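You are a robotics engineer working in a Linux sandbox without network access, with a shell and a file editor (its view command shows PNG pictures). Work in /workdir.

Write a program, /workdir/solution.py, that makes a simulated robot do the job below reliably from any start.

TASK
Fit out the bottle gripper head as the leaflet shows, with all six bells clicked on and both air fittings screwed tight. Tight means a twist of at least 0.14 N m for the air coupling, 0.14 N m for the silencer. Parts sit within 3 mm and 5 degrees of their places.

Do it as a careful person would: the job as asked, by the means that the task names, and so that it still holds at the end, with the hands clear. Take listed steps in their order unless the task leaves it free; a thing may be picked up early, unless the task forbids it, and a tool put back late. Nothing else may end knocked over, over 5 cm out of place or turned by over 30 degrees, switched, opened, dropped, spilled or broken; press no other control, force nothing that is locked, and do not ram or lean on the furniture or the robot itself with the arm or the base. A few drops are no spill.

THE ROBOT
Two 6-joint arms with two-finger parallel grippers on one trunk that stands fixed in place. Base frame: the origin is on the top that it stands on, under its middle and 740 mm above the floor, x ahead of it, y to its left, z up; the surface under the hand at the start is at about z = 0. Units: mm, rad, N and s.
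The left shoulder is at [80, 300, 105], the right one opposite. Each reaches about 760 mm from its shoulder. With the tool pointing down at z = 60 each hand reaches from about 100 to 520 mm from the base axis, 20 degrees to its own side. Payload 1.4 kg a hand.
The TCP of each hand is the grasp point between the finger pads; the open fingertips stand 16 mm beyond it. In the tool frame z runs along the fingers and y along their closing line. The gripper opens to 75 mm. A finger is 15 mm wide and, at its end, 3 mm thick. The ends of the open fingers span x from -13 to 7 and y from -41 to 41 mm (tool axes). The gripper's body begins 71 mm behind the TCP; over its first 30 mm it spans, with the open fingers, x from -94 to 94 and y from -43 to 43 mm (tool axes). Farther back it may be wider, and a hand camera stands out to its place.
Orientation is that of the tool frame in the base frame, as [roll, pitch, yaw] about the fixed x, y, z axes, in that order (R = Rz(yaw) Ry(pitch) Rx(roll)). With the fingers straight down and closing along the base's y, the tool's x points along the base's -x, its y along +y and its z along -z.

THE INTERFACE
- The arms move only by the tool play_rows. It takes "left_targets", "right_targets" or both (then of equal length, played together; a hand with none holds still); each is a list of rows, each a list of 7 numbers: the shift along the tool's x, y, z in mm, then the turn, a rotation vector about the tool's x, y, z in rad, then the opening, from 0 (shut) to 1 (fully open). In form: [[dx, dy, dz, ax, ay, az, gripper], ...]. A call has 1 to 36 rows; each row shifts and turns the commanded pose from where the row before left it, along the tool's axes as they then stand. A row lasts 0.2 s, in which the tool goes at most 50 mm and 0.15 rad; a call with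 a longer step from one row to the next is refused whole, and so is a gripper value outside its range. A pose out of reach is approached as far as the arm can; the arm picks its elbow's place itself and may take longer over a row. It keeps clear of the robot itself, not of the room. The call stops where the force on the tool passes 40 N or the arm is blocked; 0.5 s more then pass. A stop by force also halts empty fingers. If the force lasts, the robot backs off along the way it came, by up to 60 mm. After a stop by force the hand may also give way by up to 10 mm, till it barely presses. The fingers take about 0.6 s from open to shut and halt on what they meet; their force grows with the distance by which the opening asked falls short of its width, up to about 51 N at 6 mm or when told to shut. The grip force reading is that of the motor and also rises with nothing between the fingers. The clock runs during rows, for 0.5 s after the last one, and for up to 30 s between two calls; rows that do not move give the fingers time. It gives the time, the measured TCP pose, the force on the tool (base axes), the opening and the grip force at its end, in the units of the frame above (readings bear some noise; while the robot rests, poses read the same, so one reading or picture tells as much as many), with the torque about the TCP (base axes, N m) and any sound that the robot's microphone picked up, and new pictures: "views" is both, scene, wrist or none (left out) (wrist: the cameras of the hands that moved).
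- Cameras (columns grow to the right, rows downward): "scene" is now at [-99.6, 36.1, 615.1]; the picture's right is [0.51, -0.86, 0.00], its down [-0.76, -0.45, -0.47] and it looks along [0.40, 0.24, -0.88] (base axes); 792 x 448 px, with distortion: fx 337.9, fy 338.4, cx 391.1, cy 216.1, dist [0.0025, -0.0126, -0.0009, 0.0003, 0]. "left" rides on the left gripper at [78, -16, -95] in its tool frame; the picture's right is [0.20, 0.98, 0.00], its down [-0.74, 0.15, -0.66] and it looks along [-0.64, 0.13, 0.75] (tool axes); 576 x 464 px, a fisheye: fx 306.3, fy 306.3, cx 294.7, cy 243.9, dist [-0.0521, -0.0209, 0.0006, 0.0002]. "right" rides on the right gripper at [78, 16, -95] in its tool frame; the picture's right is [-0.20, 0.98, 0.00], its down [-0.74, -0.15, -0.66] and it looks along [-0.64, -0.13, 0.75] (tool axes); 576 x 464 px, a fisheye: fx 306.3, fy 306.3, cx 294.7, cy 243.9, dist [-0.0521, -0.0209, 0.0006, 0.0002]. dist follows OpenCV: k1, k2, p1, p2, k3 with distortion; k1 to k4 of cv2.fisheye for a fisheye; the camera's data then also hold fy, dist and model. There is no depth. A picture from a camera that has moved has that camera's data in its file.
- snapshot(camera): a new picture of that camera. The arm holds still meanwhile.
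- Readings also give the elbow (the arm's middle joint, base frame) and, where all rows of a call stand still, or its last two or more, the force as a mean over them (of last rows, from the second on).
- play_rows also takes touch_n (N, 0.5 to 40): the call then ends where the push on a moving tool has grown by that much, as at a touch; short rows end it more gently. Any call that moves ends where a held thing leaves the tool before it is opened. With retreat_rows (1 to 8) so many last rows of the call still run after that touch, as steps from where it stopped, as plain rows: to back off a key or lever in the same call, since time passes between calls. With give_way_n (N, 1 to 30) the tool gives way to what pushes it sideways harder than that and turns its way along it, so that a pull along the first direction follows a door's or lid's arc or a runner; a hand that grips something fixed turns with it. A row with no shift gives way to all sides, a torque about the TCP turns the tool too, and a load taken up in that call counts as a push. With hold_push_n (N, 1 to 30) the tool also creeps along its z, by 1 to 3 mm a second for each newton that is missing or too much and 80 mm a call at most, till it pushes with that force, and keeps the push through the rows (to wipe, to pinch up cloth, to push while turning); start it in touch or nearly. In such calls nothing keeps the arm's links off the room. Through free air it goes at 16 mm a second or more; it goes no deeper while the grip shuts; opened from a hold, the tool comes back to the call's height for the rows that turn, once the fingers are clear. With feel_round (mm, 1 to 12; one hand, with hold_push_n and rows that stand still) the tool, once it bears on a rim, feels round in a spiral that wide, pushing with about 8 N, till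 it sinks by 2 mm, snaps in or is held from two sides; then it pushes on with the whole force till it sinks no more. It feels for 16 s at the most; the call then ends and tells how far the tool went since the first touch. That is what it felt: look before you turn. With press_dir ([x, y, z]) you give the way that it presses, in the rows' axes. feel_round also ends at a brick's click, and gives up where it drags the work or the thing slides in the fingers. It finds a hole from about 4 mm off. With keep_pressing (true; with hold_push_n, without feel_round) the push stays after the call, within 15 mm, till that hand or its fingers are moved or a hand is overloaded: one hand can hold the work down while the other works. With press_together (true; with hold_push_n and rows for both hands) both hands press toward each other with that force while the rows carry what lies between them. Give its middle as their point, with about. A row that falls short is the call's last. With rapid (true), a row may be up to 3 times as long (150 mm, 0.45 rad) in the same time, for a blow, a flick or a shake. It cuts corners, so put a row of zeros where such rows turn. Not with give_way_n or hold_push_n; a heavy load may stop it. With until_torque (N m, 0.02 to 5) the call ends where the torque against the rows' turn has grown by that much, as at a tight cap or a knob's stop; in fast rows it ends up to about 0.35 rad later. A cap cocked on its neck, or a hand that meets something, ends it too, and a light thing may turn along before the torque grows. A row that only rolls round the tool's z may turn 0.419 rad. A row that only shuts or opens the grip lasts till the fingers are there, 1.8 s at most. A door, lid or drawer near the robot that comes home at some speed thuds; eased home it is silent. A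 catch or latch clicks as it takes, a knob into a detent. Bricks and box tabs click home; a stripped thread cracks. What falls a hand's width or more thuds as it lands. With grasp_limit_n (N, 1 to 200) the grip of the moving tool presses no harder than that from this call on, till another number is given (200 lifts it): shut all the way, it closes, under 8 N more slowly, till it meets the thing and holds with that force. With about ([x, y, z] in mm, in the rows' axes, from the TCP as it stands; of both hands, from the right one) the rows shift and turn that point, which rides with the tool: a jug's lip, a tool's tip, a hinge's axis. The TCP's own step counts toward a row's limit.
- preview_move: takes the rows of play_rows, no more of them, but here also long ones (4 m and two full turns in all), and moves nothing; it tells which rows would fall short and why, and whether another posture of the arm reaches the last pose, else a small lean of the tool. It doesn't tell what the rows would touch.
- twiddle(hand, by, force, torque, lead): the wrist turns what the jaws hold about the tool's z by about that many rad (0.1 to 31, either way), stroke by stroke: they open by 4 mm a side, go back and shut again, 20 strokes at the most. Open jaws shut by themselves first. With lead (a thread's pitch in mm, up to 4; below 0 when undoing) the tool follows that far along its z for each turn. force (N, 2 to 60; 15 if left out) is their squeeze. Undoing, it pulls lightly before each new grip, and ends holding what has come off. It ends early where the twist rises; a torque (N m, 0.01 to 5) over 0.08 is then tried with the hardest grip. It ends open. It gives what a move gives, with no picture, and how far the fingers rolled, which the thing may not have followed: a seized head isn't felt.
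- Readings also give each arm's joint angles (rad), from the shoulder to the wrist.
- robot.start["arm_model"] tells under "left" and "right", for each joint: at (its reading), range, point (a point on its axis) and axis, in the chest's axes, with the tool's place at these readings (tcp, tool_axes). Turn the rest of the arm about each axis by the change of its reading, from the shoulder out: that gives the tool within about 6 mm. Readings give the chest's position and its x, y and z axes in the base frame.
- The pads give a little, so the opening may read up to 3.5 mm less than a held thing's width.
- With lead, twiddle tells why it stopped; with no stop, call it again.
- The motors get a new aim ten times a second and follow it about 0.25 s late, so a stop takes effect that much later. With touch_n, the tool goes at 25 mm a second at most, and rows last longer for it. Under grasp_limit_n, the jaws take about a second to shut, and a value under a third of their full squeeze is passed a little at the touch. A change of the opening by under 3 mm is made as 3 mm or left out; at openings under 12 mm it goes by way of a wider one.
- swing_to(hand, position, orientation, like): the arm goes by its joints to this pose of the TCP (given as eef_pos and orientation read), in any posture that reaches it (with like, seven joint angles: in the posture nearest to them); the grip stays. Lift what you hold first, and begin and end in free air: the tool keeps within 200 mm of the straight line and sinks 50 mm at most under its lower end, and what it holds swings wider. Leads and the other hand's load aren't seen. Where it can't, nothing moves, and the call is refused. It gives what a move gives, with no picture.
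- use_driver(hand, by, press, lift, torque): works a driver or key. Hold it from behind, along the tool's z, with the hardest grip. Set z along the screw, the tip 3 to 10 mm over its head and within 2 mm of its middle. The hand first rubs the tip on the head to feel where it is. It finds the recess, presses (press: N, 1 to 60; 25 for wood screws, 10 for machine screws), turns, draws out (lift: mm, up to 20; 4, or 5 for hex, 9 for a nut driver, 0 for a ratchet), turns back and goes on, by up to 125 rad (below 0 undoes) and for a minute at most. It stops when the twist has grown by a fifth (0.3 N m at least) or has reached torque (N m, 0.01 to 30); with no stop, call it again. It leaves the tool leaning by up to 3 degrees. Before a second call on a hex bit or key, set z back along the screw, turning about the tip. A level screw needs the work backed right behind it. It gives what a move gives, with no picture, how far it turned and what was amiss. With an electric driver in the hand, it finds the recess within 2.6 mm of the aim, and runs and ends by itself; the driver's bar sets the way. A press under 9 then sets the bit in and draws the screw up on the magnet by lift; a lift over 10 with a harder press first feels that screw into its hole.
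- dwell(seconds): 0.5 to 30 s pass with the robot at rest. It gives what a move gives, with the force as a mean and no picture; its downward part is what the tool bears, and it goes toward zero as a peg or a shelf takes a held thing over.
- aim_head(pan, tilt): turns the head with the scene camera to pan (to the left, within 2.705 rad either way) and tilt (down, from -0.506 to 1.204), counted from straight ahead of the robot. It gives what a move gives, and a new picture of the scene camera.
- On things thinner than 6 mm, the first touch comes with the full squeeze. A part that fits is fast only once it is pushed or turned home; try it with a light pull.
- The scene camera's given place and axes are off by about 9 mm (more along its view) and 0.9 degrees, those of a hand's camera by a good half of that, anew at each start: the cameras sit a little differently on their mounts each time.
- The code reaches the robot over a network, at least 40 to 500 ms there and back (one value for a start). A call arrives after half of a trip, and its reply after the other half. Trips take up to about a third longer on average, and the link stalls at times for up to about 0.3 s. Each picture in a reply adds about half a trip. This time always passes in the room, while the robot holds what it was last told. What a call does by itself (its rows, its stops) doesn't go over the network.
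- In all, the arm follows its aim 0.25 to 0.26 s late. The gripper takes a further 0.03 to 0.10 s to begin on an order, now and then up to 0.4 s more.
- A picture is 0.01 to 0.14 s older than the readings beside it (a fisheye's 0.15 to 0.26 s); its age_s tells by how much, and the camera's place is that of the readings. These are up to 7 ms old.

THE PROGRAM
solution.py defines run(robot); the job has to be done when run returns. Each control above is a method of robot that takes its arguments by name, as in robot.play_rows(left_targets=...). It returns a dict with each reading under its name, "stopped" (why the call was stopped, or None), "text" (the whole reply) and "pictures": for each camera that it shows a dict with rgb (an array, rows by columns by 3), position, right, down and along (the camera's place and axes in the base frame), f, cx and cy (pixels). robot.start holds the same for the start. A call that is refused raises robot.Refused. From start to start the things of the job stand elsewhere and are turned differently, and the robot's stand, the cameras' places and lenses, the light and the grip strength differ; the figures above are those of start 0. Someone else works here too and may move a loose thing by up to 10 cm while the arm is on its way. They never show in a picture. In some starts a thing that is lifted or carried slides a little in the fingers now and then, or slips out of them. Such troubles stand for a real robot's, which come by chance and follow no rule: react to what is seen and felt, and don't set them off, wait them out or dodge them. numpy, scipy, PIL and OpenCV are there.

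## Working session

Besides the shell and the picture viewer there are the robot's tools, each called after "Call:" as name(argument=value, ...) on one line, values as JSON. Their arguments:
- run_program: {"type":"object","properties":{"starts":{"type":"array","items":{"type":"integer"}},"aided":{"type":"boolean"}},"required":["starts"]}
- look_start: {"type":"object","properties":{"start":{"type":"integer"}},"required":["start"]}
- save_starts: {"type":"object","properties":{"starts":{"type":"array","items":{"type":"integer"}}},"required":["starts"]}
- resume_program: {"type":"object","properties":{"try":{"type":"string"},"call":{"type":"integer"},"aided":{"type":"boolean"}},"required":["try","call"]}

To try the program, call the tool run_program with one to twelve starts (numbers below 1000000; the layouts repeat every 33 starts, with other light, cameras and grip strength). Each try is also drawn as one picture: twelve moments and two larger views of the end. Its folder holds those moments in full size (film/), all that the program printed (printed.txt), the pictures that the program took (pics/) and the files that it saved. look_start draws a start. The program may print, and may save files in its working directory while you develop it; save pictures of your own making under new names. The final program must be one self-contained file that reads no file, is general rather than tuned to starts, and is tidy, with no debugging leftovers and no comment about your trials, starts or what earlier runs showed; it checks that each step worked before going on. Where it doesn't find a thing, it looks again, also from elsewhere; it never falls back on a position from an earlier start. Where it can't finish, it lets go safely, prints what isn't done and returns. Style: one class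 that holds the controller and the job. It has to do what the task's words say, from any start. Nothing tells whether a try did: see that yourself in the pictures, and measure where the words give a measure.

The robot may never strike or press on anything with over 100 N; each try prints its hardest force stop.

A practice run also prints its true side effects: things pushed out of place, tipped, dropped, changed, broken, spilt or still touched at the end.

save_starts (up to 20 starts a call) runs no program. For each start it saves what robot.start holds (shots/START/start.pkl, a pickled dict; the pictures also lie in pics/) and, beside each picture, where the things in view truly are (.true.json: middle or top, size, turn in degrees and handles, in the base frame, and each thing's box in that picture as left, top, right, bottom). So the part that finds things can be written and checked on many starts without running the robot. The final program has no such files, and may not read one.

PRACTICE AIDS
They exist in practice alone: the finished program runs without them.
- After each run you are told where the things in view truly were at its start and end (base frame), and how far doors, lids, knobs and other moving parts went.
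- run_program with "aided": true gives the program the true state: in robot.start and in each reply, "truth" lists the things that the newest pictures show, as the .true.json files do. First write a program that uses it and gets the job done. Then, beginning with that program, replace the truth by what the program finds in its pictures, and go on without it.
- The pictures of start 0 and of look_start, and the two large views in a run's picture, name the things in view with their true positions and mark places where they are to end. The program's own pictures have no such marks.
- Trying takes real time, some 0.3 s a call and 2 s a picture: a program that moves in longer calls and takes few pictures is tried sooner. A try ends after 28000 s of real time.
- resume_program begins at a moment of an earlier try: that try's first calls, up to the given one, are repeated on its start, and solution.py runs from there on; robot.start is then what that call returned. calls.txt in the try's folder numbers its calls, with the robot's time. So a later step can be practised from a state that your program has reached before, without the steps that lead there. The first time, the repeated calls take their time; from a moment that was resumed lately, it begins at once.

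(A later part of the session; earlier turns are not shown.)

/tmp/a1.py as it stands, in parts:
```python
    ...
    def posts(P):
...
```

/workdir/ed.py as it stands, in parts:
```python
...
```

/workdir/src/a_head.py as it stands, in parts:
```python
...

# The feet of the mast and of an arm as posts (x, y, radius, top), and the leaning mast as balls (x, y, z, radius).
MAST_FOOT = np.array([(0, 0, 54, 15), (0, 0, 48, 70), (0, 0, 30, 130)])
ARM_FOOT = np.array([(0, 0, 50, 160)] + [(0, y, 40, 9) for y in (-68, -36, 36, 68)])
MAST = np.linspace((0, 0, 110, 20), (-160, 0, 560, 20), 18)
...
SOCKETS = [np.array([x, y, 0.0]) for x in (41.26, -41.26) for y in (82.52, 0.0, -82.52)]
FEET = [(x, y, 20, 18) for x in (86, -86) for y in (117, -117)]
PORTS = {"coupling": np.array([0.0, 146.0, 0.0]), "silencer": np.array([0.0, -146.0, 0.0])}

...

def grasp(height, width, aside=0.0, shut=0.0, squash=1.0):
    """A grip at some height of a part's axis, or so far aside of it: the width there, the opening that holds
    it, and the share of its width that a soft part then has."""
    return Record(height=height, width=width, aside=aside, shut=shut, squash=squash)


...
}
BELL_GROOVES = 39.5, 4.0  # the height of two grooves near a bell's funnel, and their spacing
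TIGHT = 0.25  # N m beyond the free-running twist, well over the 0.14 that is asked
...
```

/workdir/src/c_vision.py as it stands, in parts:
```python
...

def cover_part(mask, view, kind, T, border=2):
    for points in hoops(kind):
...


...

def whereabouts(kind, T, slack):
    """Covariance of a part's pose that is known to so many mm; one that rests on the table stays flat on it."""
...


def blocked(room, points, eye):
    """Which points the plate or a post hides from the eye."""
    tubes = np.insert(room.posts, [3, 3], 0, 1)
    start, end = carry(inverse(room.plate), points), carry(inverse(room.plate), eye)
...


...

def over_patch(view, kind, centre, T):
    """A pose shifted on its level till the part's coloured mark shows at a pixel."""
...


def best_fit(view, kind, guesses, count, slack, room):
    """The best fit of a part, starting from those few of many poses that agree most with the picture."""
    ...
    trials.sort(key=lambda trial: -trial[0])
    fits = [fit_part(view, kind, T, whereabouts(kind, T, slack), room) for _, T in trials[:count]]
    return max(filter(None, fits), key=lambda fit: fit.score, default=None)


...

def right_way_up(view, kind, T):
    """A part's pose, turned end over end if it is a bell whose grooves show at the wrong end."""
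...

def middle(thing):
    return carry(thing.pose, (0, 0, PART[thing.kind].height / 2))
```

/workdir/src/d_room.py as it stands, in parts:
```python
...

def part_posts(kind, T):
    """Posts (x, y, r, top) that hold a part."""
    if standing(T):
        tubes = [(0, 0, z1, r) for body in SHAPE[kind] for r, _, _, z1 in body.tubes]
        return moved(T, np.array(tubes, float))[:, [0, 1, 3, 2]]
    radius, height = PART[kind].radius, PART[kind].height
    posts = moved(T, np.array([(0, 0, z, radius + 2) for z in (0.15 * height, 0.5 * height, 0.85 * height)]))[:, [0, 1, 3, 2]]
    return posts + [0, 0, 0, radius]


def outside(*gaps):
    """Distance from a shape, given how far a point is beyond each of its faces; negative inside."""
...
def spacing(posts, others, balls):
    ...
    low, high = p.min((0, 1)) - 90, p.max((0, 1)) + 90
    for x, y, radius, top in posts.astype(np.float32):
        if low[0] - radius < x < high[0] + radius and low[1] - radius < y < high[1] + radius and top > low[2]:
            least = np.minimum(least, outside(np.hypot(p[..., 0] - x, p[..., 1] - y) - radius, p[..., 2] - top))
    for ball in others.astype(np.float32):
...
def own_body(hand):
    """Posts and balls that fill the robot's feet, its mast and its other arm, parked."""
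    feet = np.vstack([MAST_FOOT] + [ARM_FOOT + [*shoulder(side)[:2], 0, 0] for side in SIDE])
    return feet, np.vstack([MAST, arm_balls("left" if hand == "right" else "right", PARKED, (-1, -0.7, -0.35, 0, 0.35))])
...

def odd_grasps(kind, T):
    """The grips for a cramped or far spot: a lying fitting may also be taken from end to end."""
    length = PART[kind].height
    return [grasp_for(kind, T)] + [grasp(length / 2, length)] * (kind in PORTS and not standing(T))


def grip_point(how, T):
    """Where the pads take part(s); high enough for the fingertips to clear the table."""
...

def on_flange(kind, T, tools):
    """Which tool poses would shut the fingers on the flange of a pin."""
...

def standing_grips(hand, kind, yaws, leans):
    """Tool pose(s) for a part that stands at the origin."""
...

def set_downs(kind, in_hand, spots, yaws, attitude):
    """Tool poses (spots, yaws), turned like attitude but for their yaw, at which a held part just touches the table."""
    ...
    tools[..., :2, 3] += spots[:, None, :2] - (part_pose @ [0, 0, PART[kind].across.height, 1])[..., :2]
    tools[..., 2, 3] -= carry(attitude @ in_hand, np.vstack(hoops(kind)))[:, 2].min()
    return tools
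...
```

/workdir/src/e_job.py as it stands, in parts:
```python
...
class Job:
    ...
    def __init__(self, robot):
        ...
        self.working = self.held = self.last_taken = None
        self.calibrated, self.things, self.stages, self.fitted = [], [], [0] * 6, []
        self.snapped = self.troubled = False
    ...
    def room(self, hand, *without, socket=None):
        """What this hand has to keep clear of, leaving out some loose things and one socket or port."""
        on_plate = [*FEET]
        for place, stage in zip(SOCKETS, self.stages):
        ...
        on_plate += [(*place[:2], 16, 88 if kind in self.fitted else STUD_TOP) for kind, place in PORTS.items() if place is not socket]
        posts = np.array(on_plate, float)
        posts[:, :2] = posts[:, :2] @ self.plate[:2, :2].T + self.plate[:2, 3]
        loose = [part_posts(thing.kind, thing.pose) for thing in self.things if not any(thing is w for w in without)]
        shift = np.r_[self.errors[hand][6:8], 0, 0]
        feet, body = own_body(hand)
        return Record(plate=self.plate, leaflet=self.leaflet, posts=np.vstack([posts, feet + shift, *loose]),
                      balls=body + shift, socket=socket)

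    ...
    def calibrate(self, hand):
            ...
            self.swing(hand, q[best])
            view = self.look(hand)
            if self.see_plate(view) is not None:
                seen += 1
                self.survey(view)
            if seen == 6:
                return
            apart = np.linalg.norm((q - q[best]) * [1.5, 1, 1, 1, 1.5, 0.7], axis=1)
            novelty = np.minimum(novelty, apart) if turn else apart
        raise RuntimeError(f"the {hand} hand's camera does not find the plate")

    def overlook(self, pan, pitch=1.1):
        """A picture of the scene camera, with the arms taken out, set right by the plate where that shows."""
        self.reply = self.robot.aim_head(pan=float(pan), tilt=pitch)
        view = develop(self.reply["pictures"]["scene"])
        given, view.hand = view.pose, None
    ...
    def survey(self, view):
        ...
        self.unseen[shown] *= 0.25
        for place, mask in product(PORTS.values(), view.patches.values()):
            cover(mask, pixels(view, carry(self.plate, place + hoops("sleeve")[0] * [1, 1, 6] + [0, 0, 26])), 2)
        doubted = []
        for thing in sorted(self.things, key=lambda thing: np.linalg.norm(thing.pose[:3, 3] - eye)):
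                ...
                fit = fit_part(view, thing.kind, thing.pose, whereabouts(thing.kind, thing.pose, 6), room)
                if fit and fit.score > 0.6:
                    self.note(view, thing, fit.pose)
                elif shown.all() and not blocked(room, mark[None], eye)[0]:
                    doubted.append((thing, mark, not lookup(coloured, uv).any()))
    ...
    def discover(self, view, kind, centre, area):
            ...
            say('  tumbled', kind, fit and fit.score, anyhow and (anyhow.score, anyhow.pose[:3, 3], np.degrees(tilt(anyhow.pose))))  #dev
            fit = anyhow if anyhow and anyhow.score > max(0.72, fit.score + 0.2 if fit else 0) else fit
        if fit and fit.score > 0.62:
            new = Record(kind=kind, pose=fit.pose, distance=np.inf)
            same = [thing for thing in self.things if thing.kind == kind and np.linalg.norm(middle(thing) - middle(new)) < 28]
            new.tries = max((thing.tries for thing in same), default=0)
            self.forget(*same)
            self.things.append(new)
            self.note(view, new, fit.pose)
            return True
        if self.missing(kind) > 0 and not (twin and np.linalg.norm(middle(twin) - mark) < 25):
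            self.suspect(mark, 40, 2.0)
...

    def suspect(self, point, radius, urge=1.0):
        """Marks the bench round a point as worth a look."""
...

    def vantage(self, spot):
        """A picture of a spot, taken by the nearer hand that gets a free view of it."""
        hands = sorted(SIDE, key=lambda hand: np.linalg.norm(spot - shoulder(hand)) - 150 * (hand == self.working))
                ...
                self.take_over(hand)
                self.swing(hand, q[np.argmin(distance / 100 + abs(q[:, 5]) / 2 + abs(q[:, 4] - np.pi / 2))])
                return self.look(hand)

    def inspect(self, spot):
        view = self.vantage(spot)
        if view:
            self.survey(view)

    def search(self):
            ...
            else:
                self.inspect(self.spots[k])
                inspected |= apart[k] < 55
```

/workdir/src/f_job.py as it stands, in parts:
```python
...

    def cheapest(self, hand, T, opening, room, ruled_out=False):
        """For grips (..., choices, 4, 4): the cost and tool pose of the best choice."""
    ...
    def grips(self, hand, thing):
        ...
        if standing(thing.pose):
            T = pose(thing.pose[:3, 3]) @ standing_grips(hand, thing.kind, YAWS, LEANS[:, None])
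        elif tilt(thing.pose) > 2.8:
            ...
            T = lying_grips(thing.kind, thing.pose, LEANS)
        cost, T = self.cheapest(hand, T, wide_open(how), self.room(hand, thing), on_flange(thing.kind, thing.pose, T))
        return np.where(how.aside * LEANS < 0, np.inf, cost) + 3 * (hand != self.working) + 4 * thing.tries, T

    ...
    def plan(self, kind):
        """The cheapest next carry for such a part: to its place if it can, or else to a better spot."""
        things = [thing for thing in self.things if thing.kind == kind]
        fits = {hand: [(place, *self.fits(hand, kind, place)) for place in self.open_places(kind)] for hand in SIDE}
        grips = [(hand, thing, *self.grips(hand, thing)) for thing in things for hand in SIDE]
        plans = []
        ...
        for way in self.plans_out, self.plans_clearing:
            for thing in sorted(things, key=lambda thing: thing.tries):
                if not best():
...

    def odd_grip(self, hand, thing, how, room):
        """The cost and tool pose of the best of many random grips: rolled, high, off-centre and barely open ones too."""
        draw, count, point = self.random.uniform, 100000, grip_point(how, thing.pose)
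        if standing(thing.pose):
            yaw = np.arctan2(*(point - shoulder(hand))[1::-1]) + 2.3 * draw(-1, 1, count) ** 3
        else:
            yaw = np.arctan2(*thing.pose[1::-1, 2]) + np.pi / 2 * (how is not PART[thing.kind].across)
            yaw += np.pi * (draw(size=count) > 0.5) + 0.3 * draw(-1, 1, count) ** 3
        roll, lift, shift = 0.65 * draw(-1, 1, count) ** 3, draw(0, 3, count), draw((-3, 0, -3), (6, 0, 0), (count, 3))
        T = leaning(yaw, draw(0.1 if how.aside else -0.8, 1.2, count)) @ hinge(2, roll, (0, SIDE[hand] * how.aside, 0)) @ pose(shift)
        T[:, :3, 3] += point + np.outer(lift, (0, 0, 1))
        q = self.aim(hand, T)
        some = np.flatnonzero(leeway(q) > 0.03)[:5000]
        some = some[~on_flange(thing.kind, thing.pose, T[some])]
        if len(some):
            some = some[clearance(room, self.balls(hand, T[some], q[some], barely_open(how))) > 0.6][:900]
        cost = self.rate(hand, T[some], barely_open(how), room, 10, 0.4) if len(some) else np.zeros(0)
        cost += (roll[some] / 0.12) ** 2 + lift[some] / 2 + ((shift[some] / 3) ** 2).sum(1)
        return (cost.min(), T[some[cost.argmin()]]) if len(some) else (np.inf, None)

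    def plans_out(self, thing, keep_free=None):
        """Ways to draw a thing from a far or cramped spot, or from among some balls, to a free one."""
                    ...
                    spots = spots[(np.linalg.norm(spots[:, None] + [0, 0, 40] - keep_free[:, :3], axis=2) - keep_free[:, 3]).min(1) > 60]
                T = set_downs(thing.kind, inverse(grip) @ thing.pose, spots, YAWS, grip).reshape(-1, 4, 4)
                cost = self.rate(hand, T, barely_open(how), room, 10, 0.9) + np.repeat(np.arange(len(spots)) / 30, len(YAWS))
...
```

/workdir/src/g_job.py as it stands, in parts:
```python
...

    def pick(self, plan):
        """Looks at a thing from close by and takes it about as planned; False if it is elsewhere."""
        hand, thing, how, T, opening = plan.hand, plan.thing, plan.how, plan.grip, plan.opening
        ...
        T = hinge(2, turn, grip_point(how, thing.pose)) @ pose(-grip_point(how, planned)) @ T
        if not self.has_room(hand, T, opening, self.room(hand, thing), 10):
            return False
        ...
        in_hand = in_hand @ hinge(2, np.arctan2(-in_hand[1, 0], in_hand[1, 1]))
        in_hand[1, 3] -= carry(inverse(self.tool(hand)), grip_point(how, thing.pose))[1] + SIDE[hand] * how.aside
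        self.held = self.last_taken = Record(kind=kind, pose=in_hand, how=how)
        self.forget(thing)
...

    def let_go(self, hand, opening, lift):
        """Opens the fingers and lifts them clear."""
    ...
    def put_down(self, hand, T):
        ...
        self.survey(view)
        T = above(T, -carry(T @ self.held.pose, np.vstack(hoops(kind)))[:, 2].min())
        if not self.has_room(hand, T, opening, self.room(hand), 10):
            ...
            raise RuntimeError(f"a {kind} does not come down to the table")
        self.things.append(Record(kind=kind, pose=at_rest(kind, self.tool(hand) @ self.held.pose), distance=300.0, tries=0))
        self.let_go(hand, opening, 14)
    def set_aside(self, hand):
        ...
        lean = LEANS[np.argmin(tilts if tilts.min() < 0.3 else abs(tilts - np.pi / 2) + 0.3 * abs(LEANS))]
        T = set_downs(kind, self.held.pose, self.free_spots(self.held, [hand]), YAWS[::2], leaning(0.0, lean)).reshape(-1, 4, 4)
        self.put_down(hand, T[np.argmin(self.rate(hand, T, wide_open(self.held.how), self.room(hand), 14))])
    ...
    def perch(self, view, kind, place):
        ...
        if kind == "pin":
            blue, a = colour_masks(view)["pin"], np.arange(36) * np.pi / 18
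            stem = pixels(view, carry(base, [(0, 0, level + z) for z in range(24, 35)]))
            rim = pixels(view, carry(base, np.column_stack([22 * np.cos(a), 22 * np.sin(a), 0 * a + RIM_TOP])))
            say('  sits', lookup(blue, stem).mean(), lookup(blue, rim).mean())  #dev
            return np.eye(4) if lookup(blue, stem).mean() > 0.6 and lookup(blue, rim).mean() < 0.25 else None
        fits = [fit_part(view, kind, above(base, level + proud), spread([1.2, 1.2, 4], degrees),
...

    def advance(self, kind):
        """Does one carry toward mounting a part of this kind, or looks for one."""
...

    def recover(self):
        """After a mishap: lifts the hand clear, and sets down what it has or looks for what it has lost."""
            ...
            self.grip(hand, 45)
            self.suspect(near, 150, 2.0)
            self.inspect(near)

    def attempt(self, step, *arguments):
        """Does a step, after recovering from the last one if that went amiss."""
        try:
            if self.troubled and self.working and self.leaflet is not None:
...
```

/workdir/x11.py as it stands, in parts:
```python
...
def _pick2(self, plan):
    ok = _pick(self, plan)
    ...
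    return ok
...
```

View /workdir/v/a.png

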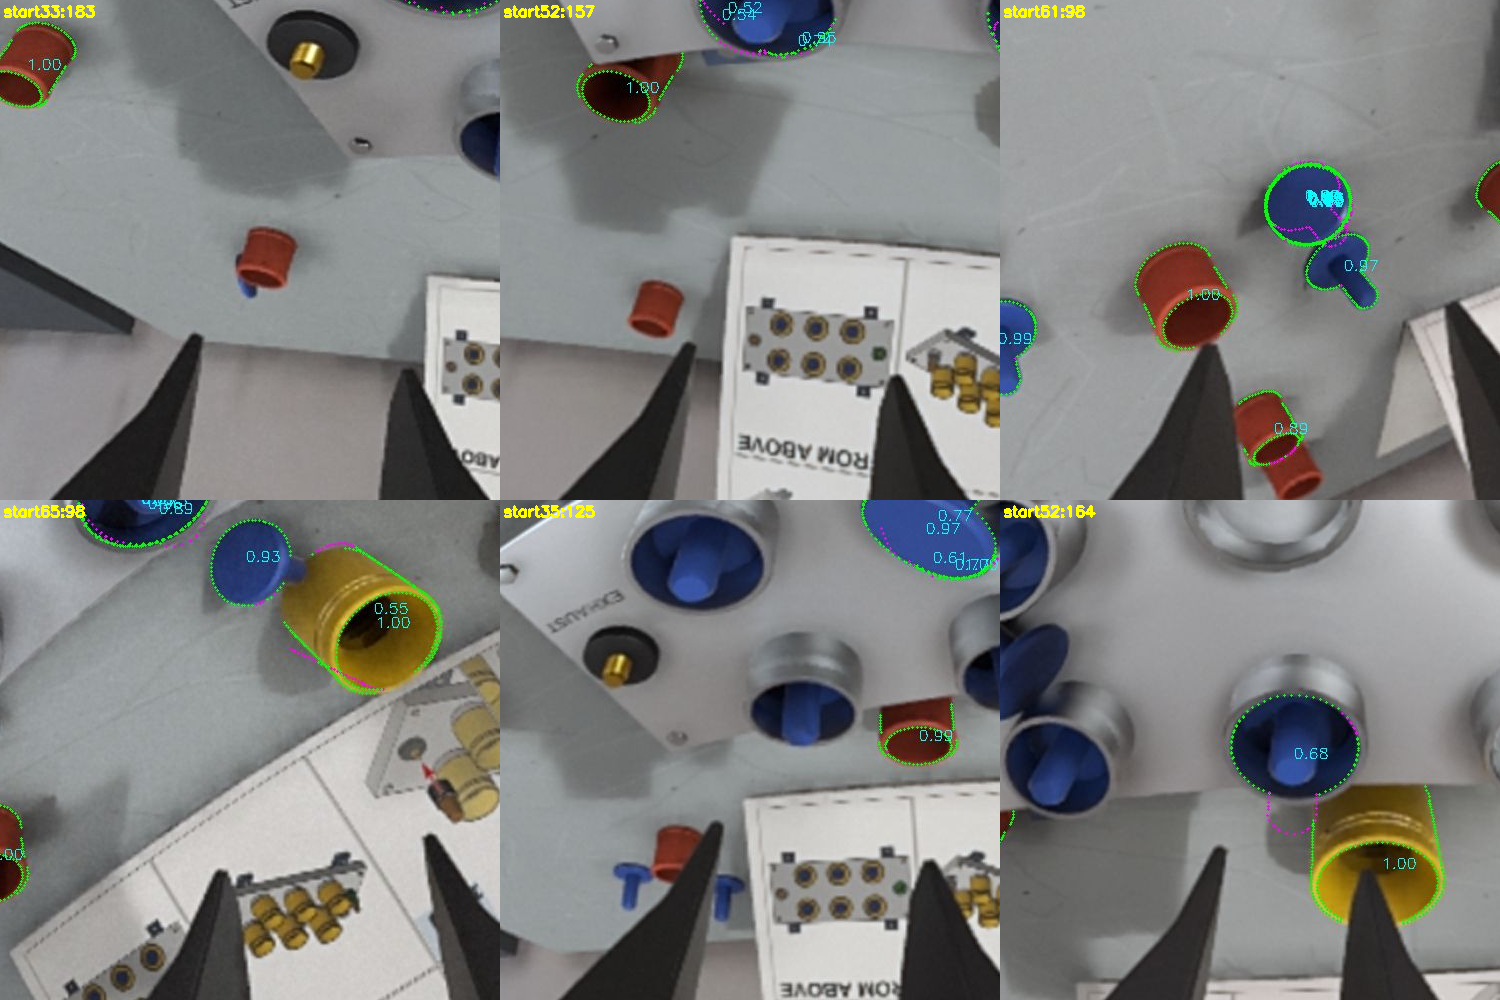

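```bash
cd /workdir; grep -h ' grip ' runs/022_start20/say.txt | cut -c1-70 | sed -n '1,2p;8,9p;14,15p;20,24p'; cat > /tmp/e.py <<'EOF'
from ed import *
# --- hollow posts
sub('a_head.py','''# The feet of the mast and of an arm as posts (x, y, radius, top), and the leaning mast as balls (x, y, z, radius).
MAST_FOOT = np.array([(0, 0, 54, 15), (0, 0, 48, 70), (0, 0, 30, 130)])
ARM_FOOT = np.array([(0, 0, 50, 160)] + [(0, y, 40, 9) for y in (-68, -36, 36, 68)])''',
'''# The feet of the mast and of an arm as posts (x, y, radius, bore, top), and the mast as balls (x, y, z, radius).
MAST_FOOT = np.array([(0, 0, 54, 0, 15), (0, 0, 48, 0, 70), (0, 0, 30, 0, 130)])
ARM_FOOT = np.array([(0, 0, 50, 0, 160)] + [(0, y, 40, 0, 9) for y in (-68, -36, 36, 68)])''')
sub('a_head.py','''FEET = [(x, y, 20, 18) for x in (86, -86) for y in (117, -117)]
''','''FEET = [(x, y, 20, 0, 18) for x in (86, -86) for y in (117, -117)]
# Radius, bore and top of the posts that a socket makes: empty, with its pin, its sleeve, its bell.
STACKS = ([(23, 20, RIM_TOP)], [(23, 20, RIM_TOP), (7, 0, 70)], [(23, 0, RIM_TOP), (19, 0, 73)], [(27, 23, 96), (27, 0, 84)])
''')
sub('a_head.py','''def grasp(height, width, aside=0.0, shut=0.0, squash=1.0):
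    """A grip at some height of a part's axis, or so far aside of it: the width there, the opening that holds
    it, and the share of its width that a soft part then has."""
    return Record(height=height, width=width, aside=aside, shut=shut, squash=squash)
''','''def grasp(height, width, aside=0.0, shut=0.0, squash=1.0, endwise=False):
    """A grip at some height of a part's axis, or so far aside of it, that shuts across the axis or along it: the
    width there, the opening that holds it, and the share of its width that a soft part then has."""
    return Record(height=height, width=width, aside=aside, shut=shut, squash=squash, endwise=endwise)
''')
sub('a_head.py','''BELL_GROOVES =''','''# Further grips, for a part in a far or cramped spot.
ODD_GRASPS = {
    "pin": [grasp(2.1, 37.7), grasp(2.1, 4.2, aside=16, endwise=True)],
    "sleeve": [PART["sleeve"].upright, grasp(2, 5.0, aside=15.8)],
    "bell": [grasp(40, 53.0), grasp(10, 53.0), grasp(24.8, 49.5, aside=22, endwise=True)],
    "coupling": [grasp(22, 44, endwise=True), grasp(38, 11)],
    "silencer": [grasp(24, 48, endwise=True), grasp(39, 17)],
}
BELL_GROOVES =''')
sub('c_vision.py','tubes = np.insert(room.posts, [3, 3], 0, 1)','tubes = np.insert(room.posts, 4, 0, 1)')
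cut('d_room.py','def part_posts','def outside','''def part_posts(kind, T):
    """Posts that hold a part."""
    if standing(T):
        return np.array([(x, y, r, 0, z) for body in SHAPE[kind] for r, _, _, top in body.tubes for x, y, z in [carry(T, (0, 0, top))]])
    radius, axis = PART[kind].radius, np.outer((0.15, 0.5, 0.85), (0, 0, PART[kind].height))
    return np.array([(x, y, radius + 2, 0, z + radius) for x, y, z in carry(T, axis)])


''')
sub('d_room.py','''    for x, y, radius, top in posts.astype(np.float32):
        if low[0] - radius < x < high[0] + radius and low[1] - radius < y < high[1] + radius and top > low[2]:
            least = np.minimum(least, outside(np.hypot(p[..., 0] - x, p[..., 1] - y) - radius, p[..., 2] - top))''',
'''    for x, y, radius, bore, top in posts.astype(np.float32):
        if low[0] - radius < x < high[0] + radius and low[1] - radius < y < high[1] + radius and top > low[2]:
            off = np.hypot(p[..., 0] - x, p[..., 1] - y)
            least = np.minimum(least, outside(np.maximum(off - radius, bore - off) if bore else off - radius, p[..., 2] - top))''')
sub('d_room.py','[*shoulder(side)[:2], 0, 0] for','[*shoulder(side)[:2], 0, 0, 0] for')
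cut('e_job.py','        on_plate = [*FEET]','        posts = np.array(on_plate','''        on_plate = [(*place[:2], *post) for place, stage in zip(SOCKETS, self.stages) if place is not socket for post in STACKS[stage]]
        on_plate += [(*place[:2], 16, 0, 88 if kind in self.fitted else STUD_TOP) for kind, place in PORTS.items() if place is not socket]
''')
sub('e_job.py','posts = np.array(on_plate, float)','posts = np.array(FEET + on_plate, float)')
sub('e_job.py','''        shift = np.r_[self.errors[hand][6:8], 0, 0]''','''        shift = np.r_[self.errors[hand][6:8], 0, 0, 0]''')
sub('e_job.py','balls=body + shift, socket','balls=body + shift[:4], socket')
# --- skin, support, snags
sub('c_vision.py','def cover_part(','''def skin(kind):
    """Points all over a part."""
    rings = [(r, z) for body in SHAPE[kind] for *radii, z0, z1 in body.tubes for r in radii if r
             for z in np.linspace(z0, z1, int((z1 - z0) / 5) + 2)]
    return np.array([(r * np.cos(a), r * np.sin(a), z) for r, z in rings for a in np.arange(24) * np.pi / 12])


def cover_part(''')
cut('c_vision.py','def whereabouts','def blocked','''def resting(kind, T):
    """Whether a part simply stands or lies on the table."""
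    rest = at_rest(kind, T)
    return abs(T[2, 3] - rest[2, 3]) < 7 and abs(tilt(T) - tilt(rest)) < 0.08


def propped(kind, T, room):
    """Whether a part just touches something besides the table."""
    points = carry(T, skin(kind))
    return points[:, 2].min() > -5 and -7 < clearance(room, np.insert(points, 3, 0, 1)[None])[0] < 5


def convincing(kind, fit, least):
    """Whether a fit has this score; it takes more to believe that a part does not rest on the table."""
    return bool(fit) and fit.score > (least if resting(kind, fit.pose) else 0.74)


def whereabouts(kind, T, slack):
    """Covariance of a part's pose that is known to so many mm; one that rests on the table stays flat on it."""
    if resting(kind, T):
        return seen_from(inverse(T) @ pose(T[:3, 3]), spread([slack, slack, 1.5], [0.5, 0.5, 10]))
    return seen_from(pose((0, 0, PART[kind].mark[0])), spread(slack, [1.5 * slack, 1.5 * slack, 1]))


''')
sub('c_vision.py','''for _, T in trials[:count]]
    return max(filter(None, fits), key=lambda fit: fit.score, default=None)''','''for _, T in trials[:count]]
    fits = [fit for fit in fits if fit and (count < 8 or resting(kind, fit.pose) or propped(kind, fit.pose, room))]
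    return max(fits, key=lambda fit: fit.score, default=None)''')
cut('d_room.py','def odd_grasps','def grip_point','''def odd_grasps(kind, T):
    usual = grasp_for(kind, T)
    return [usual] + [how for how in ODD_GRASPS[kind] if how is not usual]


''')
cut('d_room.py','def on_flange','def standing_grips','''def snagged(thing, how, tools, opening):
    """Which tool poses would bring the fingers against a thing on their way down, or shut them on the wrong spot."""
    points, caught = carry(thing.pose, skin(thing.kind)), False
    for lift, gap in (0, how.width / 2 + 2.5 + how.aside / 4), (7, opening / 2 - 1), (15, opening / 2 - 1), (25, opening / 2 - 1):
        x, y, z = np.moveaxis(carry(inverse(above(tools.reshape(-1, 4, 4), lift)), points), -1, 0)
        back, thickness = finger_at(z)
        caught |= ((z < 16.5) & (x > back - 1) & (x < FINGER_FRONT + 1) & (abs(y) > gap) & (abs(y) < opening / 2 + thickness + 1)).any(1)
    return caught.reshape(tools.shape[:-2])


def lowest(kind, in_hand, tool, opening):
    """How low a held part, or else a fingertip, reaches."""
    tips = [(x, y * (opening / 2 + 2), 15.5) for x in (-5, FINGER_FRONT) for y in (1, -1)]
    return carry(tool, np.vstack([carry(in_hand, skin(kind)), tips]))[:, 2].min()


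''')
sub('d_room.py','def set_downs(kind, in_hand, spots, yaws, attitude):','def set_downs(kind, how, in_hand, spots, yaws, attitude):')
sub('d_room.py','carry(attitude @ in_hand, np.vstack(hoops(kind)))[:, 2].min()','lowest(kind, in_hand, attitude, barely_open(how))')
sub('f_job.py','set_downs(kind, in_hand','set_downs(kind, how, in_hand',2)
sub('f_job.py','set_downs(thing.kind, inverse','set_downs(thing.kind, how, inverse')
sub('g_job.py','set_downs(kind, self.held.pose','set_downs(kind, self.held.how, self.held.pose')
sub('g_job.py','T = above(T, -carry(T @ self.held.pose, np.vstack(hoops(kind)))[:, 2].min())','T = above(T, -lowest(kind, self.held.pose, T, opening))')
sub('f_job.py','''            T = pose(thing.pose[:3, 3]) @ standing_grips''','''            T = pose(grip_point(how, thing.pose) - [0, 0, how.height]) @ standing_grips''')
sub('f_job.py','on_flange(thing.kind, thing.pose, T))','snagged(thing, how, T, wide_open(how)))')
cut('f_job.py','    def odd_grip','    def plans_out','''    def odd_grip(self, hand, thing, how, room):
        """The cost and tool pose of the best of many random grips: from all sides, a little askew or off-centre, barely open."""
        draw, count, opening = self.random.uniform, 200000, barely_open(how)
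        spin, lean = draw(-np.pi, np.pi, (2, count))
        askew, shift = 0.4 * draw(-1, 1, count) ** 3, draw((-3, 0, -5), (6, 0, 0), (count, 3))
        T = thing.pose @ hinge(2, spin) @ hinge(0, how.endwise * np.pi / 2, (0, how.aside, how.height)) @ hinge(1, lean)
        T = T @ hinge(2, askew + np.pi * (np.arange(count) % 2)) @ hinge(2, np.zeros(count), shift - [0, 0, PAD])
        some = np.flatnonzero((T[:, 2, 2] < -0.35) & (abs(T[:, 2, 1]) < 0.6))
        some = some[leeway(self.aim(hand, T[some])) > 0.03][:6000]
        if len(some):
            balls = self.balls(hand, T[some], self.aim(hand, T[some]), opening)
            some = some[(clearance(room, balls) > 0.6) & ((balls[..., 2] - balls[..., 3]).min(1) > 1.5)][:2500]
        some = some[~snagged(thing, how, T[some], opening)][:900] if len(some) else some
        cost = self.rate(hand, T[some], opening, room, 10, 0.4) if len(some) else np.zeros(0)
        cost += (askew[some] / 0.1) ** 2 + (T[some, 2, 1] / 0.2) ** 2 + ((shift[some] / 3) ** 2).sum(1)
        return (cost.min(), T[some[cost.argmin()]]) if len(some) else (np.inf, None)

''')
EOF
PYTHONPATH=. python3 /tmp/e.py; grep -n "lowest" src/*.py
```

```text
[26]   grip 12.7 57.0 [-0.57 -0.42  0.62]
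[48]   grip 12.5 56.5 [0.4  0.03 0.97]
[177]   grip 4.3 56.7 [-0.12  0.18  1.02]
[198]   grip 4.2 56.8 [-0.3   1.38 -1.41]
[301]   grip 4.5 57.0 [-0.07 -0.62  1.56]
[322]   grip 51.9 56.8 [-0.16  0.81  0.86]
[448]   grip 52.9 57.3 [-0.44 -0.6   0.72]
[469]   grip 25.9 57.1 [0.67 0.57 1.38]
[485]   grip 25.3 57.5 [ 0.17 -0.92  1.21]
[558]   grip 25.9 57.0 [-0.13 -0.27  0.44]
[575]   grip 25.3 56.8 [-0.18  0.2   0.68]
src/d_room.py:176:def lowest(kind, in_hand, tool, opening):
src/d_room.py:201:    tools[..., 2, 3] -= lowest(kind, in_hand, attitude, barely_open(how))
src/e_job.py:258:    def outlooks(self, hand, spot, farthest, lowest):
src/e_job.py:266:                                & (T[:, 2, 3] > lowest) & (T[:, 2, 2] < -0.72))
src/e_job.py:437:        for hand, lowest in product(hands, (CRUISING - 5, 90)):
src/e_job.py:438:            q, distance = self.outlooks(hand, spot, 370, lowest)
src/g_job.py:60:        T = above(T, -lowest(kind, self.held.pose, T, opening))
```

```bash
cd /workdir; cat > /tmp/b1.py <<'EOF'
import re,glob,collections,numpy as np
D=collections.defaultdict(list)
for f in glob.glob('runs/02[23]_*/say.txt'):
    key=None; sc=None
    for l in open(f):
        m=re.match(r'\[\d+\] (\w+) (left|right) cost \S+ \[.*?\] (\d+) ->',l)
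        if m: key=(m[1],'stand' if int(m[3])<6 else 'odd'); sc=None
        m=re.search(r' pick \((\S+),',l)
        if m and key: sc=float(m[1]); D[key].append([sc,0])
        if 'missed' in l and sc: D[key][-1][1]=1
for k,v in sorted(D.items()):
    v=np.array(v); ok=np.sort(v[v[:,1]==0,0]); print(k,len(v),'ok low',ok[:10],'med',np.median(ok),'missed',np.sort(v[v[:,1]==1,0]))
EOF
python3 /tmp/b1.py
```

```text
('bell', 'odd') 18 ok low [0.06 0.28 0.72 0.87 0.89 0.91 0.94 0.94 0.96 0.98] med 0.97 missed []
('bell', 'stand') 114 ok low [0.68 0.77 0.78 0.8  0.8  0.81 0.82 0.82 0.83 0.83] med 0.92 missed []
('coupling', 'odd') 25 ok low [0.74 0.79 0.8  0.8  0.82 0.87 0.87 0.88 0.88 0.89] med 0.93 missed []
('coupling', 'stand') 14 ok low [0.86 0.88 0.88 0.88 0.88 0.89 0.89 0.9  0.92 0.92] med 0.895 missed []
('pin', 'odd') 49 ok low [0.   0.24 0.33 0.35 0.57 0.62 0.65 0.7  0.7  0.72] med 0.755 missed [0.6  0.62 0.63 0.66 0.68 0.81 0.81 0.81 0.83 0.84 0.94 0.96 0.98 0.98
 0.98 0.99 0.99 0.99 0.99 0.99 0.99 1.   1.   1.   1.   1.   1.  ]
('pin', 'stand') 230 ok low [0.   0.   0.   0.   0.   0.   0.   0.01 0.77 0.78] med 0.96 missed [0.59 0.61 0.63 0.64 0.64 0.65 0.66 0.67 0.67 0.68 0.68 0.68 0.69 0.7
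 0.71 0.71 0.72 0.73 0.74 0.79]
('silencer', 'odd') 17 ok low [0.81 0.84 0.84 0.84 0.85 0.86 0.87 0.87 0.87 0.87] med 0.87 missed []
('silencer', 'stand') 13 ok low [0.93 0.93 0.93 0.93 0.93 0.94 0.94 0.95 0.95 0.96] med 0.94 missed []
('sleeve', 'odd') 1 ok low [0.97] med 0.97 missed []
('sleeve', 'stand') 115 ok low [0.05 0.09 0.83 0.84 0.84 0.85 0.86 0.86 0.86 0.86] med 0.92 missed []
```

```bash
cd /workdir; cat > /tmp/e.py <<'EOF'
from ed import *
sub('d_room.py','def lowest(','def underside(')
sub('d_room.py','-= lowest(','-= underside(')
sub('g_job.py','-lowest(kind','-underside(kind')
cut('c_vision.py','def best_fit','def right_way_up','''def best_of(fits):
    return max(filter(None, fits), key=lambda fit: fit.score, default=None)


def likely_fits(view, kind, centre, guesses, count, slack, room):
    """Fits of a part to a coloured patch, starting from those few of many poses that agree most with the picture."""
    model, to_camera, trials = part_model(kind), inverse(view.pose), []
    nudges = np.array([(u, v) for u in range(-6, 7, 2) for v in range(-6, 7, 2)])[:, None]
    for T in guesses:
        mark = carry(T, (0, 0, PART[kind].mark[0]))
        T = pose(ground(view, centre, mark[2])[0] - mark) @ T
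        uv, normal, colour, _ = imaged(view, model, to_camera @ T)
        if len(uv) > 20:
            trials.append((agreement(view, uv + nudges, normal, colour, 2.5).max(), T))
    trials.sort(key=lambda trial: -trial[0])
    return [fit_part(view, kind, T, whereabouts(kind, T, slack), room) for _, T in trials[:count]]


def identify(view, kind, centre, slack, room):
    """The best fit of a part on the table to a coloured patch: standing, or else lying."""
    upright = best_of(likely_fits(view, kind, centre, [np.eye(4)], 1, slack, room))
    if upright and upright.score > 0.8 and kind in LAYERS:
        return upright
    lean, height = PART[kind].lying
    guesses = hinge(2, np.arange(16) * np.pi / 8) @ hinge(1, lean, (0, 0, height))
    lying = best_of(likely_fits(view, kind, centre, guesses, 3, slack, room))
    if lying and kind in LAYERS:
        lying.score -= 0.12
    return best_of([upright, lying])


def tumbled(view, kind, centre, room):
    """The best fit of a part that rests on anything, at any tilt; a tube's outline is the same end over end."""
    turns = [hinge(2, yaw) @ hinge(1, lean) for lean in np.arange(4 if kind in ("sleeve", "bell") else 7) * np.pi / 6
             for yaw in np.linspace(0, 2 * np.pi, int(11.5 * np.sin(lean)) + 1, endpoint=False)]
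    guesses = [above(turn @ pose((0, 0, -PART[kind].mark[0])), height) for turn in turns for height in (28, 52, 76, 100)]
    fits = filter(None, likely_fits(view, kind, centre, guesses, 12, 8, room))
    return best_of(fit for fit in fits if resting(kind, fit.pose) or propped(kind, fit.pose, room))


''')
cut('c_vision.py','def over_patch','def best_of','')
sub('c_vision.py','''    return max(filter(None, fits), key=lambda fit: fit.score, default=None)


def leaflet_corners''','''    return best_of(fits)


def leaflet_corners''')
# survey
sub('e_job.py','''        for place, mask in product(PORTS.values(), view.patches.values()):
            cover(mask, pixels(view, carry(self.plate, place + hoops("sleeve")[0] * [1, 1, 6] + [0, 0, 26])), 2)
''','''        mirrors = [(PORT[kind], place) for kind, place in PORTS.items()] + [(STUD, place) for place in PORTS.values()]
        mirrors += [(SOCKET, place) for place, stage in zip(SOCKETS, self.stages) if stage]
        for (body, place), mask in product(mirrors, view.patches.values()):
            cover(mask, pixels(view, carry(self.plate, place + hoops([body])[0] * [1.15, 1.15, 1])), 2)
''')
EOF
grep -n "hoops(" src/*.py
```

```text
src/c_vision.py:307:def hoops(kind, inset=0.0):
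src/c_vision.py:322:    for points in hoops(kind):
src/d_room.py:22:    points = np.vstack([ring[::2] for ring in hoops(kind, 2.0)])
src/e_job.py:341:            cover(mask, pixels(view, carry(self.plate, place + hoops("sleeve")[0] * [1, 1, 6] + [0, 0, 26])), 2)
```

```bash
cd /workdir; python3 - <<'EOF'
s=open('/tmp/e.py').read()
i=s.index("''','''        mirrors = [(PORT")
s=s[:i]+"""''','''        fixtures = [place + np.vstack([circle(19, 35), circle(19, STUD_TOP)]) for place in PORTS.values()]
        fixtures += [place + circle(23, RIM_TOP) for place, stage in zip(SOCKETS, self.stages) if stage]
        for points, mask in product(fixtures, view.patches.values()):
            cover(mask, pixels(view, carry(self.plate, points)), 2)
''')
"""
s+=r'''
cut('c_vision.py','def hoops','def cover_part','''+"'''"+'''def circle(r, z, count=12):
    a = np.arange(count) * 2 * np.pi / count
    return np.column_stack([r * np.cos(a), r * np.sin(a), 0 * a + z])


def hoops(kind, inset=0.0):
    """For each tube of a part, the points round its two ends."""
    return [np.vstack([circle(r - inset, z0), circle(r - inset, z1)]) for body in SHAPE[kind] for r, _, z0, z1 in body.tubes]


def skin(kind):
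    """Points all over a part."""
    return np.vstack([circle(r, z, 24) for body in SHAPE[kind] for *radii, z0, z1 in body.tubes for r in radii if r
                      for z in np.linspace(z0, z1, int((z1 - z0) / 5) + 2)])


'''+"'''"+''')
'''
open('/tmp/e.py','w').write(s)
EOF
PYTHONPATH=. python3 /tmp/e.py; cat > /tmp/e.py <<'EOF'
from ed import *
sub('e_job.py','''                if fit and fit.score > 0.6:
                    self.note(view, thing, fit.pose)
                elif shown.all()''','''                if convincing(thing.kind, fit, 0.6):
                    self.note(view, thing, fit.pose)
                elif not resting(thing.kind, thing.pose):
                    if view.hand and np.linalg.norm(mark - eye) < 300 and not blocked(room, mark[None], eye)[0]:
                        self.lose_track(thing)
                elif shown.all()''')
sub('e_job.py','''    def suspect(self, point''','''    def lose_track(self, thing):
        self.forget(thing)
        self.suspect(middle(thing), 60, 2.0)

    def suspect(self, point''')
sub('e_job.py','''            fit = anyhow if anyhow and anyhow.score > max(0.72, fit.score + 0.2 if fit else 0) else fit
        if fit and fit.score > 0.62:''','''            fit = anyhow if anyhow and anyhow.score > max(0.74, fit.score + 0.2 if fit else 0) else fit
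        if convincing(kind, fit, 0.62):''')
sub('e_job.py','''                self.swing(hand, q[np.argmin(distance / 100 + abs(q[:, 5]) / 2 + abs(q[:, 4] - np.pi / 2))])
                return self.look(hand)

    def inspect(self, spot):
        view = self.vantage(spot)
        if view:
            self.survey(view)
''','''                awkward = distance / 100 + abs(q[:, 5]) / 2 + abs(q[:, 4] - np.pi / 2)
                self.swing(hand, q[np.argmin(awkward + 2 * np.exp(-((q - self.angles(hand)) ** 2).sum(1)))])
                view = self.look(hand)
                if np.linalg.norm(spot - self.plate[:3, 3]) < 250:
                    self.see_plate(view)
                self.survey(view)
                return view
''')
sub('e_job.py','''    def vantage(self, spot):
        """A picture of a spot, taken by the nearer hand that gets a free view of it."""''','''    def inspect(self, spot):
        """Surveys a spot from a new side, with the nearer hand that gets a free view of it, and gives the picture."""''')
sub('g_job.py','self.vantage(','self.inspect(')
# pick
cut('g_job.py','''        view = self.look(hand)
        self.survey(view)
        fit = fit_part(view, kind, thing.pose''','''        if not self.has_room(hand, T, opening, self.room(hand, thing), 10)''','''        view = self.look(hand)
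        if over_plate(self.plate, middle(thing)):
            self.see_plate(view)
        self.survey(view)
        fit = fit_part(view, kind, thing.pose, whereabouts(kind, thing.pose, 6), self.room(hand, thing), 0.15)
        say('  pick', fit and (round(float(fit.score), 2), fit.pose[:3, 3] - planned[:3, 3], int(np.degrees(tilt(fit.pose)))))  #dev
        if not convincing(kind, fit, 0.55):
            return False
        thing.pose = right_way_up(view, kind, fit.pose)
        turn = np.cross(planned[:3, 2], thing.pose[:3, 2])
        if np.linalg.norm(thing.pose[:3, 3] - planned[:3, 3]) > 15 or planned[:3, 2] @ thing.pose[:3, 2] < 0.93:
            return False
        T = pose(grip_point(how, thing.pose), turn) @ pose(-grip_point(how, planned)) @ T
''')
sub('g_job.py','''        in_hand[1, 3] -= carry(inverse(self.tool(hand)), grip_point(how, thing.pose))[1] + SIDE[hand] * how.aside
''','''        in_hand[1, 3] -= (inverse(self.tool(hand)) @ T)[1, 3]
''')
sub('g_job.py','''            blue, a = colour_masks(view)["pin"], np.arange(36) * np.pi / 18
''','''            blue = colour_masks(view)["pin"]
''')
sub('g_job.py','np.column_stack([22 * np.cos(a), 22 * np.sin(a), 0 * a + RIM_TOP])','circle(22, RIM_TOP, 36)')
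sub('g_job.py','lookup(blue, rim).mean() < 0.25','lookup(blue, rim).mean() < 0.13')
cut('g_job.py','    def advance','    def recover','''    def next_plan(self, kind):
        """The next carry, with its hand at work; planned anew after that hand has been calibrated."""
        plan = self.plan(kind)
        while plan and plan.hand not in self.calibrated:
            self.take_over(plan.hand)
            plan = self.plan(kind)
        if plan:
            self.take_over(plan.hand)
        return plan

    def advance(self, kind):
        """Does one carry toward mounting a part of this kind, or looks for one."""
        self.search()
        if self.dropped_in(kind, [place for place in self.open_places(kind) if self.things_at(kind, place)]):
            return
        checkpoint(self)  #dev
        plan = self.next_plan(kind)
        if plan is None:
            say(kind, 'no plan, missing', self.missing(kind)); things(self)  #dev
            self.forget(*[thing for thing in self.things if thing.kind == kind])
            self.dropped_in(kind, self.open_places(kind))
            self.park()
            self.unseen[:] = 1
            self.barred = {hand: [] for hand in SIDE}
            return
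        say(kind, plan.hand, 'cost %.1f' % plan.cost, plan.thing.pose[:3, 3].round(), int(np.degrees(tilt(plan.thing.pose))), '->', plan.goal[:3, 3].round() if plan.place is None else plan.place, 'lean', int(np.degrees(np.arccos(-plan.grip[2, 2]))), 'w', plan.how.width, 't', self.reply['time'])  #dev
        plan.thing.tries += 1
        try:
            taken = self.pick(plan)
        finally:
            if plan.thing.tries > 1 and not self.held:
                self.lose_track(plan.thing)
        if taken and plan.place is None:
            self.put_down(plan.hand, plan.goal)
        elif taken:
            self.mount(plan.hand, plan.place, plan.goal)

''')
sub('g_job.py','''            self.suspect(near, 150, 2.0)
            self.inspect(near)
''','''            self.suspect(near, 150, 2.0)
            self.inspect(near)
        self.search()
        if self.last_taken and self.missing(self.last_taken.kind) > 0:
            self.dropped_in(self.last_taken.kind, self.open_places(self.last_taken.kind))
''')
sub('f_job.py','''        things = [thing for thing in self.things if thing.kind == kind]
''','''        things = [thing for thing in self.things if thing.kind == kind]
        things = [thing for thing in things if over_plate(self.plate, middle(thing)) and middle(thing)[2] > PLATE_TOP] or things
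''')
EOF
PYTHONPATH=. python3 /tmp/e.py; python3 build.py cap=2200 most=8; grep -h ' sits [0-9]' runs/02[123]*/say.txt | awk '{printf "%.2f\n",$4}' | sort | uniq -c | paste -s
```

```text
    282 0.00	      2 0.03	      1 0.06	      2 0.25	      6 0.28	     13 0.31	      8 0.33
```

```bash
cd /workdir; cat > /tmp/e.py <<'EOF'
from ed import *
sub('e_job.py','self.calibrated, self.things, self.stages, self.fitted = [], [], [0] * 6, []','self.calibrated, self.things, self.failures, self.fitted = [], [], [], []\n        self.stages = [0] * len(SOCKETS)')
cut('e_job.py','            same = [thing for thing in self.things if thing.kind == kind and','            self.things.append(new)','''            self.forget(*[thing for thing in self.things if alike(thing, new)])
''')
sub('c_vision.py','''    return carry(thing.pose, (0, 0, PART[thing.kind].height / 2))
''','''    return carry(thing.pose, (0, 0, PART[thing.kind].height / 2))


def alike(one, other):
    """Whether two sightings are of the same thing."""
    return one.kind == other.kind and np.linalg.norm(middle(one) - middle(other)) < 28
''')
sub('f_job.py','4 * thing.tries','4 * self.tries(thing)')
sub('f_job.py','key=lambda thing: thing.tries','key=self.tries')
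sub('f_job.py','''    def cheapest(''','''    def tries(self, thing):
        """How often the hands have failed to take a thing from where it is."""
        return sum(alike(thing, other) for other in self.failures)

    def cheapest(''')
sub('g_job.py',', distance=300.0, tries=0)',', distance=300.0)')
cut('g_job.py','        plan.thing.tries += 1','    def recover','''        try:
            self.pick(plan)
        finally:
            if not self.held:
                self.failures.append(Record(kind=kind, pose=plan.thing.pose))
                if self.tries(plan.thing) > 1:
                    self.lose_track(plan.thing)
        if self.held and plan.place is None:
            self.put_down(plan.hand, plan.goal)
        elif self.held:
            self.mount(plan.hand, plan.place, plan.goal)

''')
s=open('src/g_job.py').read(); i=s.index('    def pick'); j=s.index('    def let_go')
b=s[i:j].replace('return False','return').replace('        return True\n','').replace('takes it about as planned; False if it is elsewhere.','takes it, if it is about where the plan has it.')
open('src/g_job.py','w').write(s[:i]+b+s[j:])
sub('e_job.py','''    def lose_track(self, thing):
''','''    def lose_track(self, thing):
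        """Gives up what is believed of a thing, to look for it afresh."""
''')
EOF
PYTHONPATH=. python3 /tmp/e.py; python3 build.py cap=2200 most=8; sed -i 's/    _DROP\[0\] = int(_rng.integers(1, 21)) if ok and/    _DROP[0] = int(_rng.integers(1, 21)) if self.held and/' x11.py
python3 - <<'EOF'
import glob,os,pickle
best={}
for d in sorted(glob.glob('/workdir/runs/0[12]*_start*')):
    n=os.path.basename(d); r=int(n[:3]); s=int(n.split('start')[1])
    if r>=18 and os.path.exists(d+'/log.pkl'):
        try: S=pickle.load(open(d+'/log.pkl','rb'))[1]
        except Exception: continue
        if S and min(S)<30: best[s%33]=n
print(len(best),[k for k in range(33) if k not in best]); open('/tmp/lay.txt','w').write(' '.join(best[k] for k in sorted(best)))
EOF
cat /tmp/lay.txt
```

```text
31 [11, 24]
023_start33 023_start34 023_start35 021_start3 021_start4 018_start5 018_start6 023_start40 018_start8 021_start9 021_start10 018_start12 021_start13 021_start14 021_start15 021_start16 022_start17 023_start51 023_start52 022_start20 023_start54 023_start55 022_start23 022_start25 022_start26 021_start27 023_start61 023_start62 022_start30 023_start64 023_start65
```

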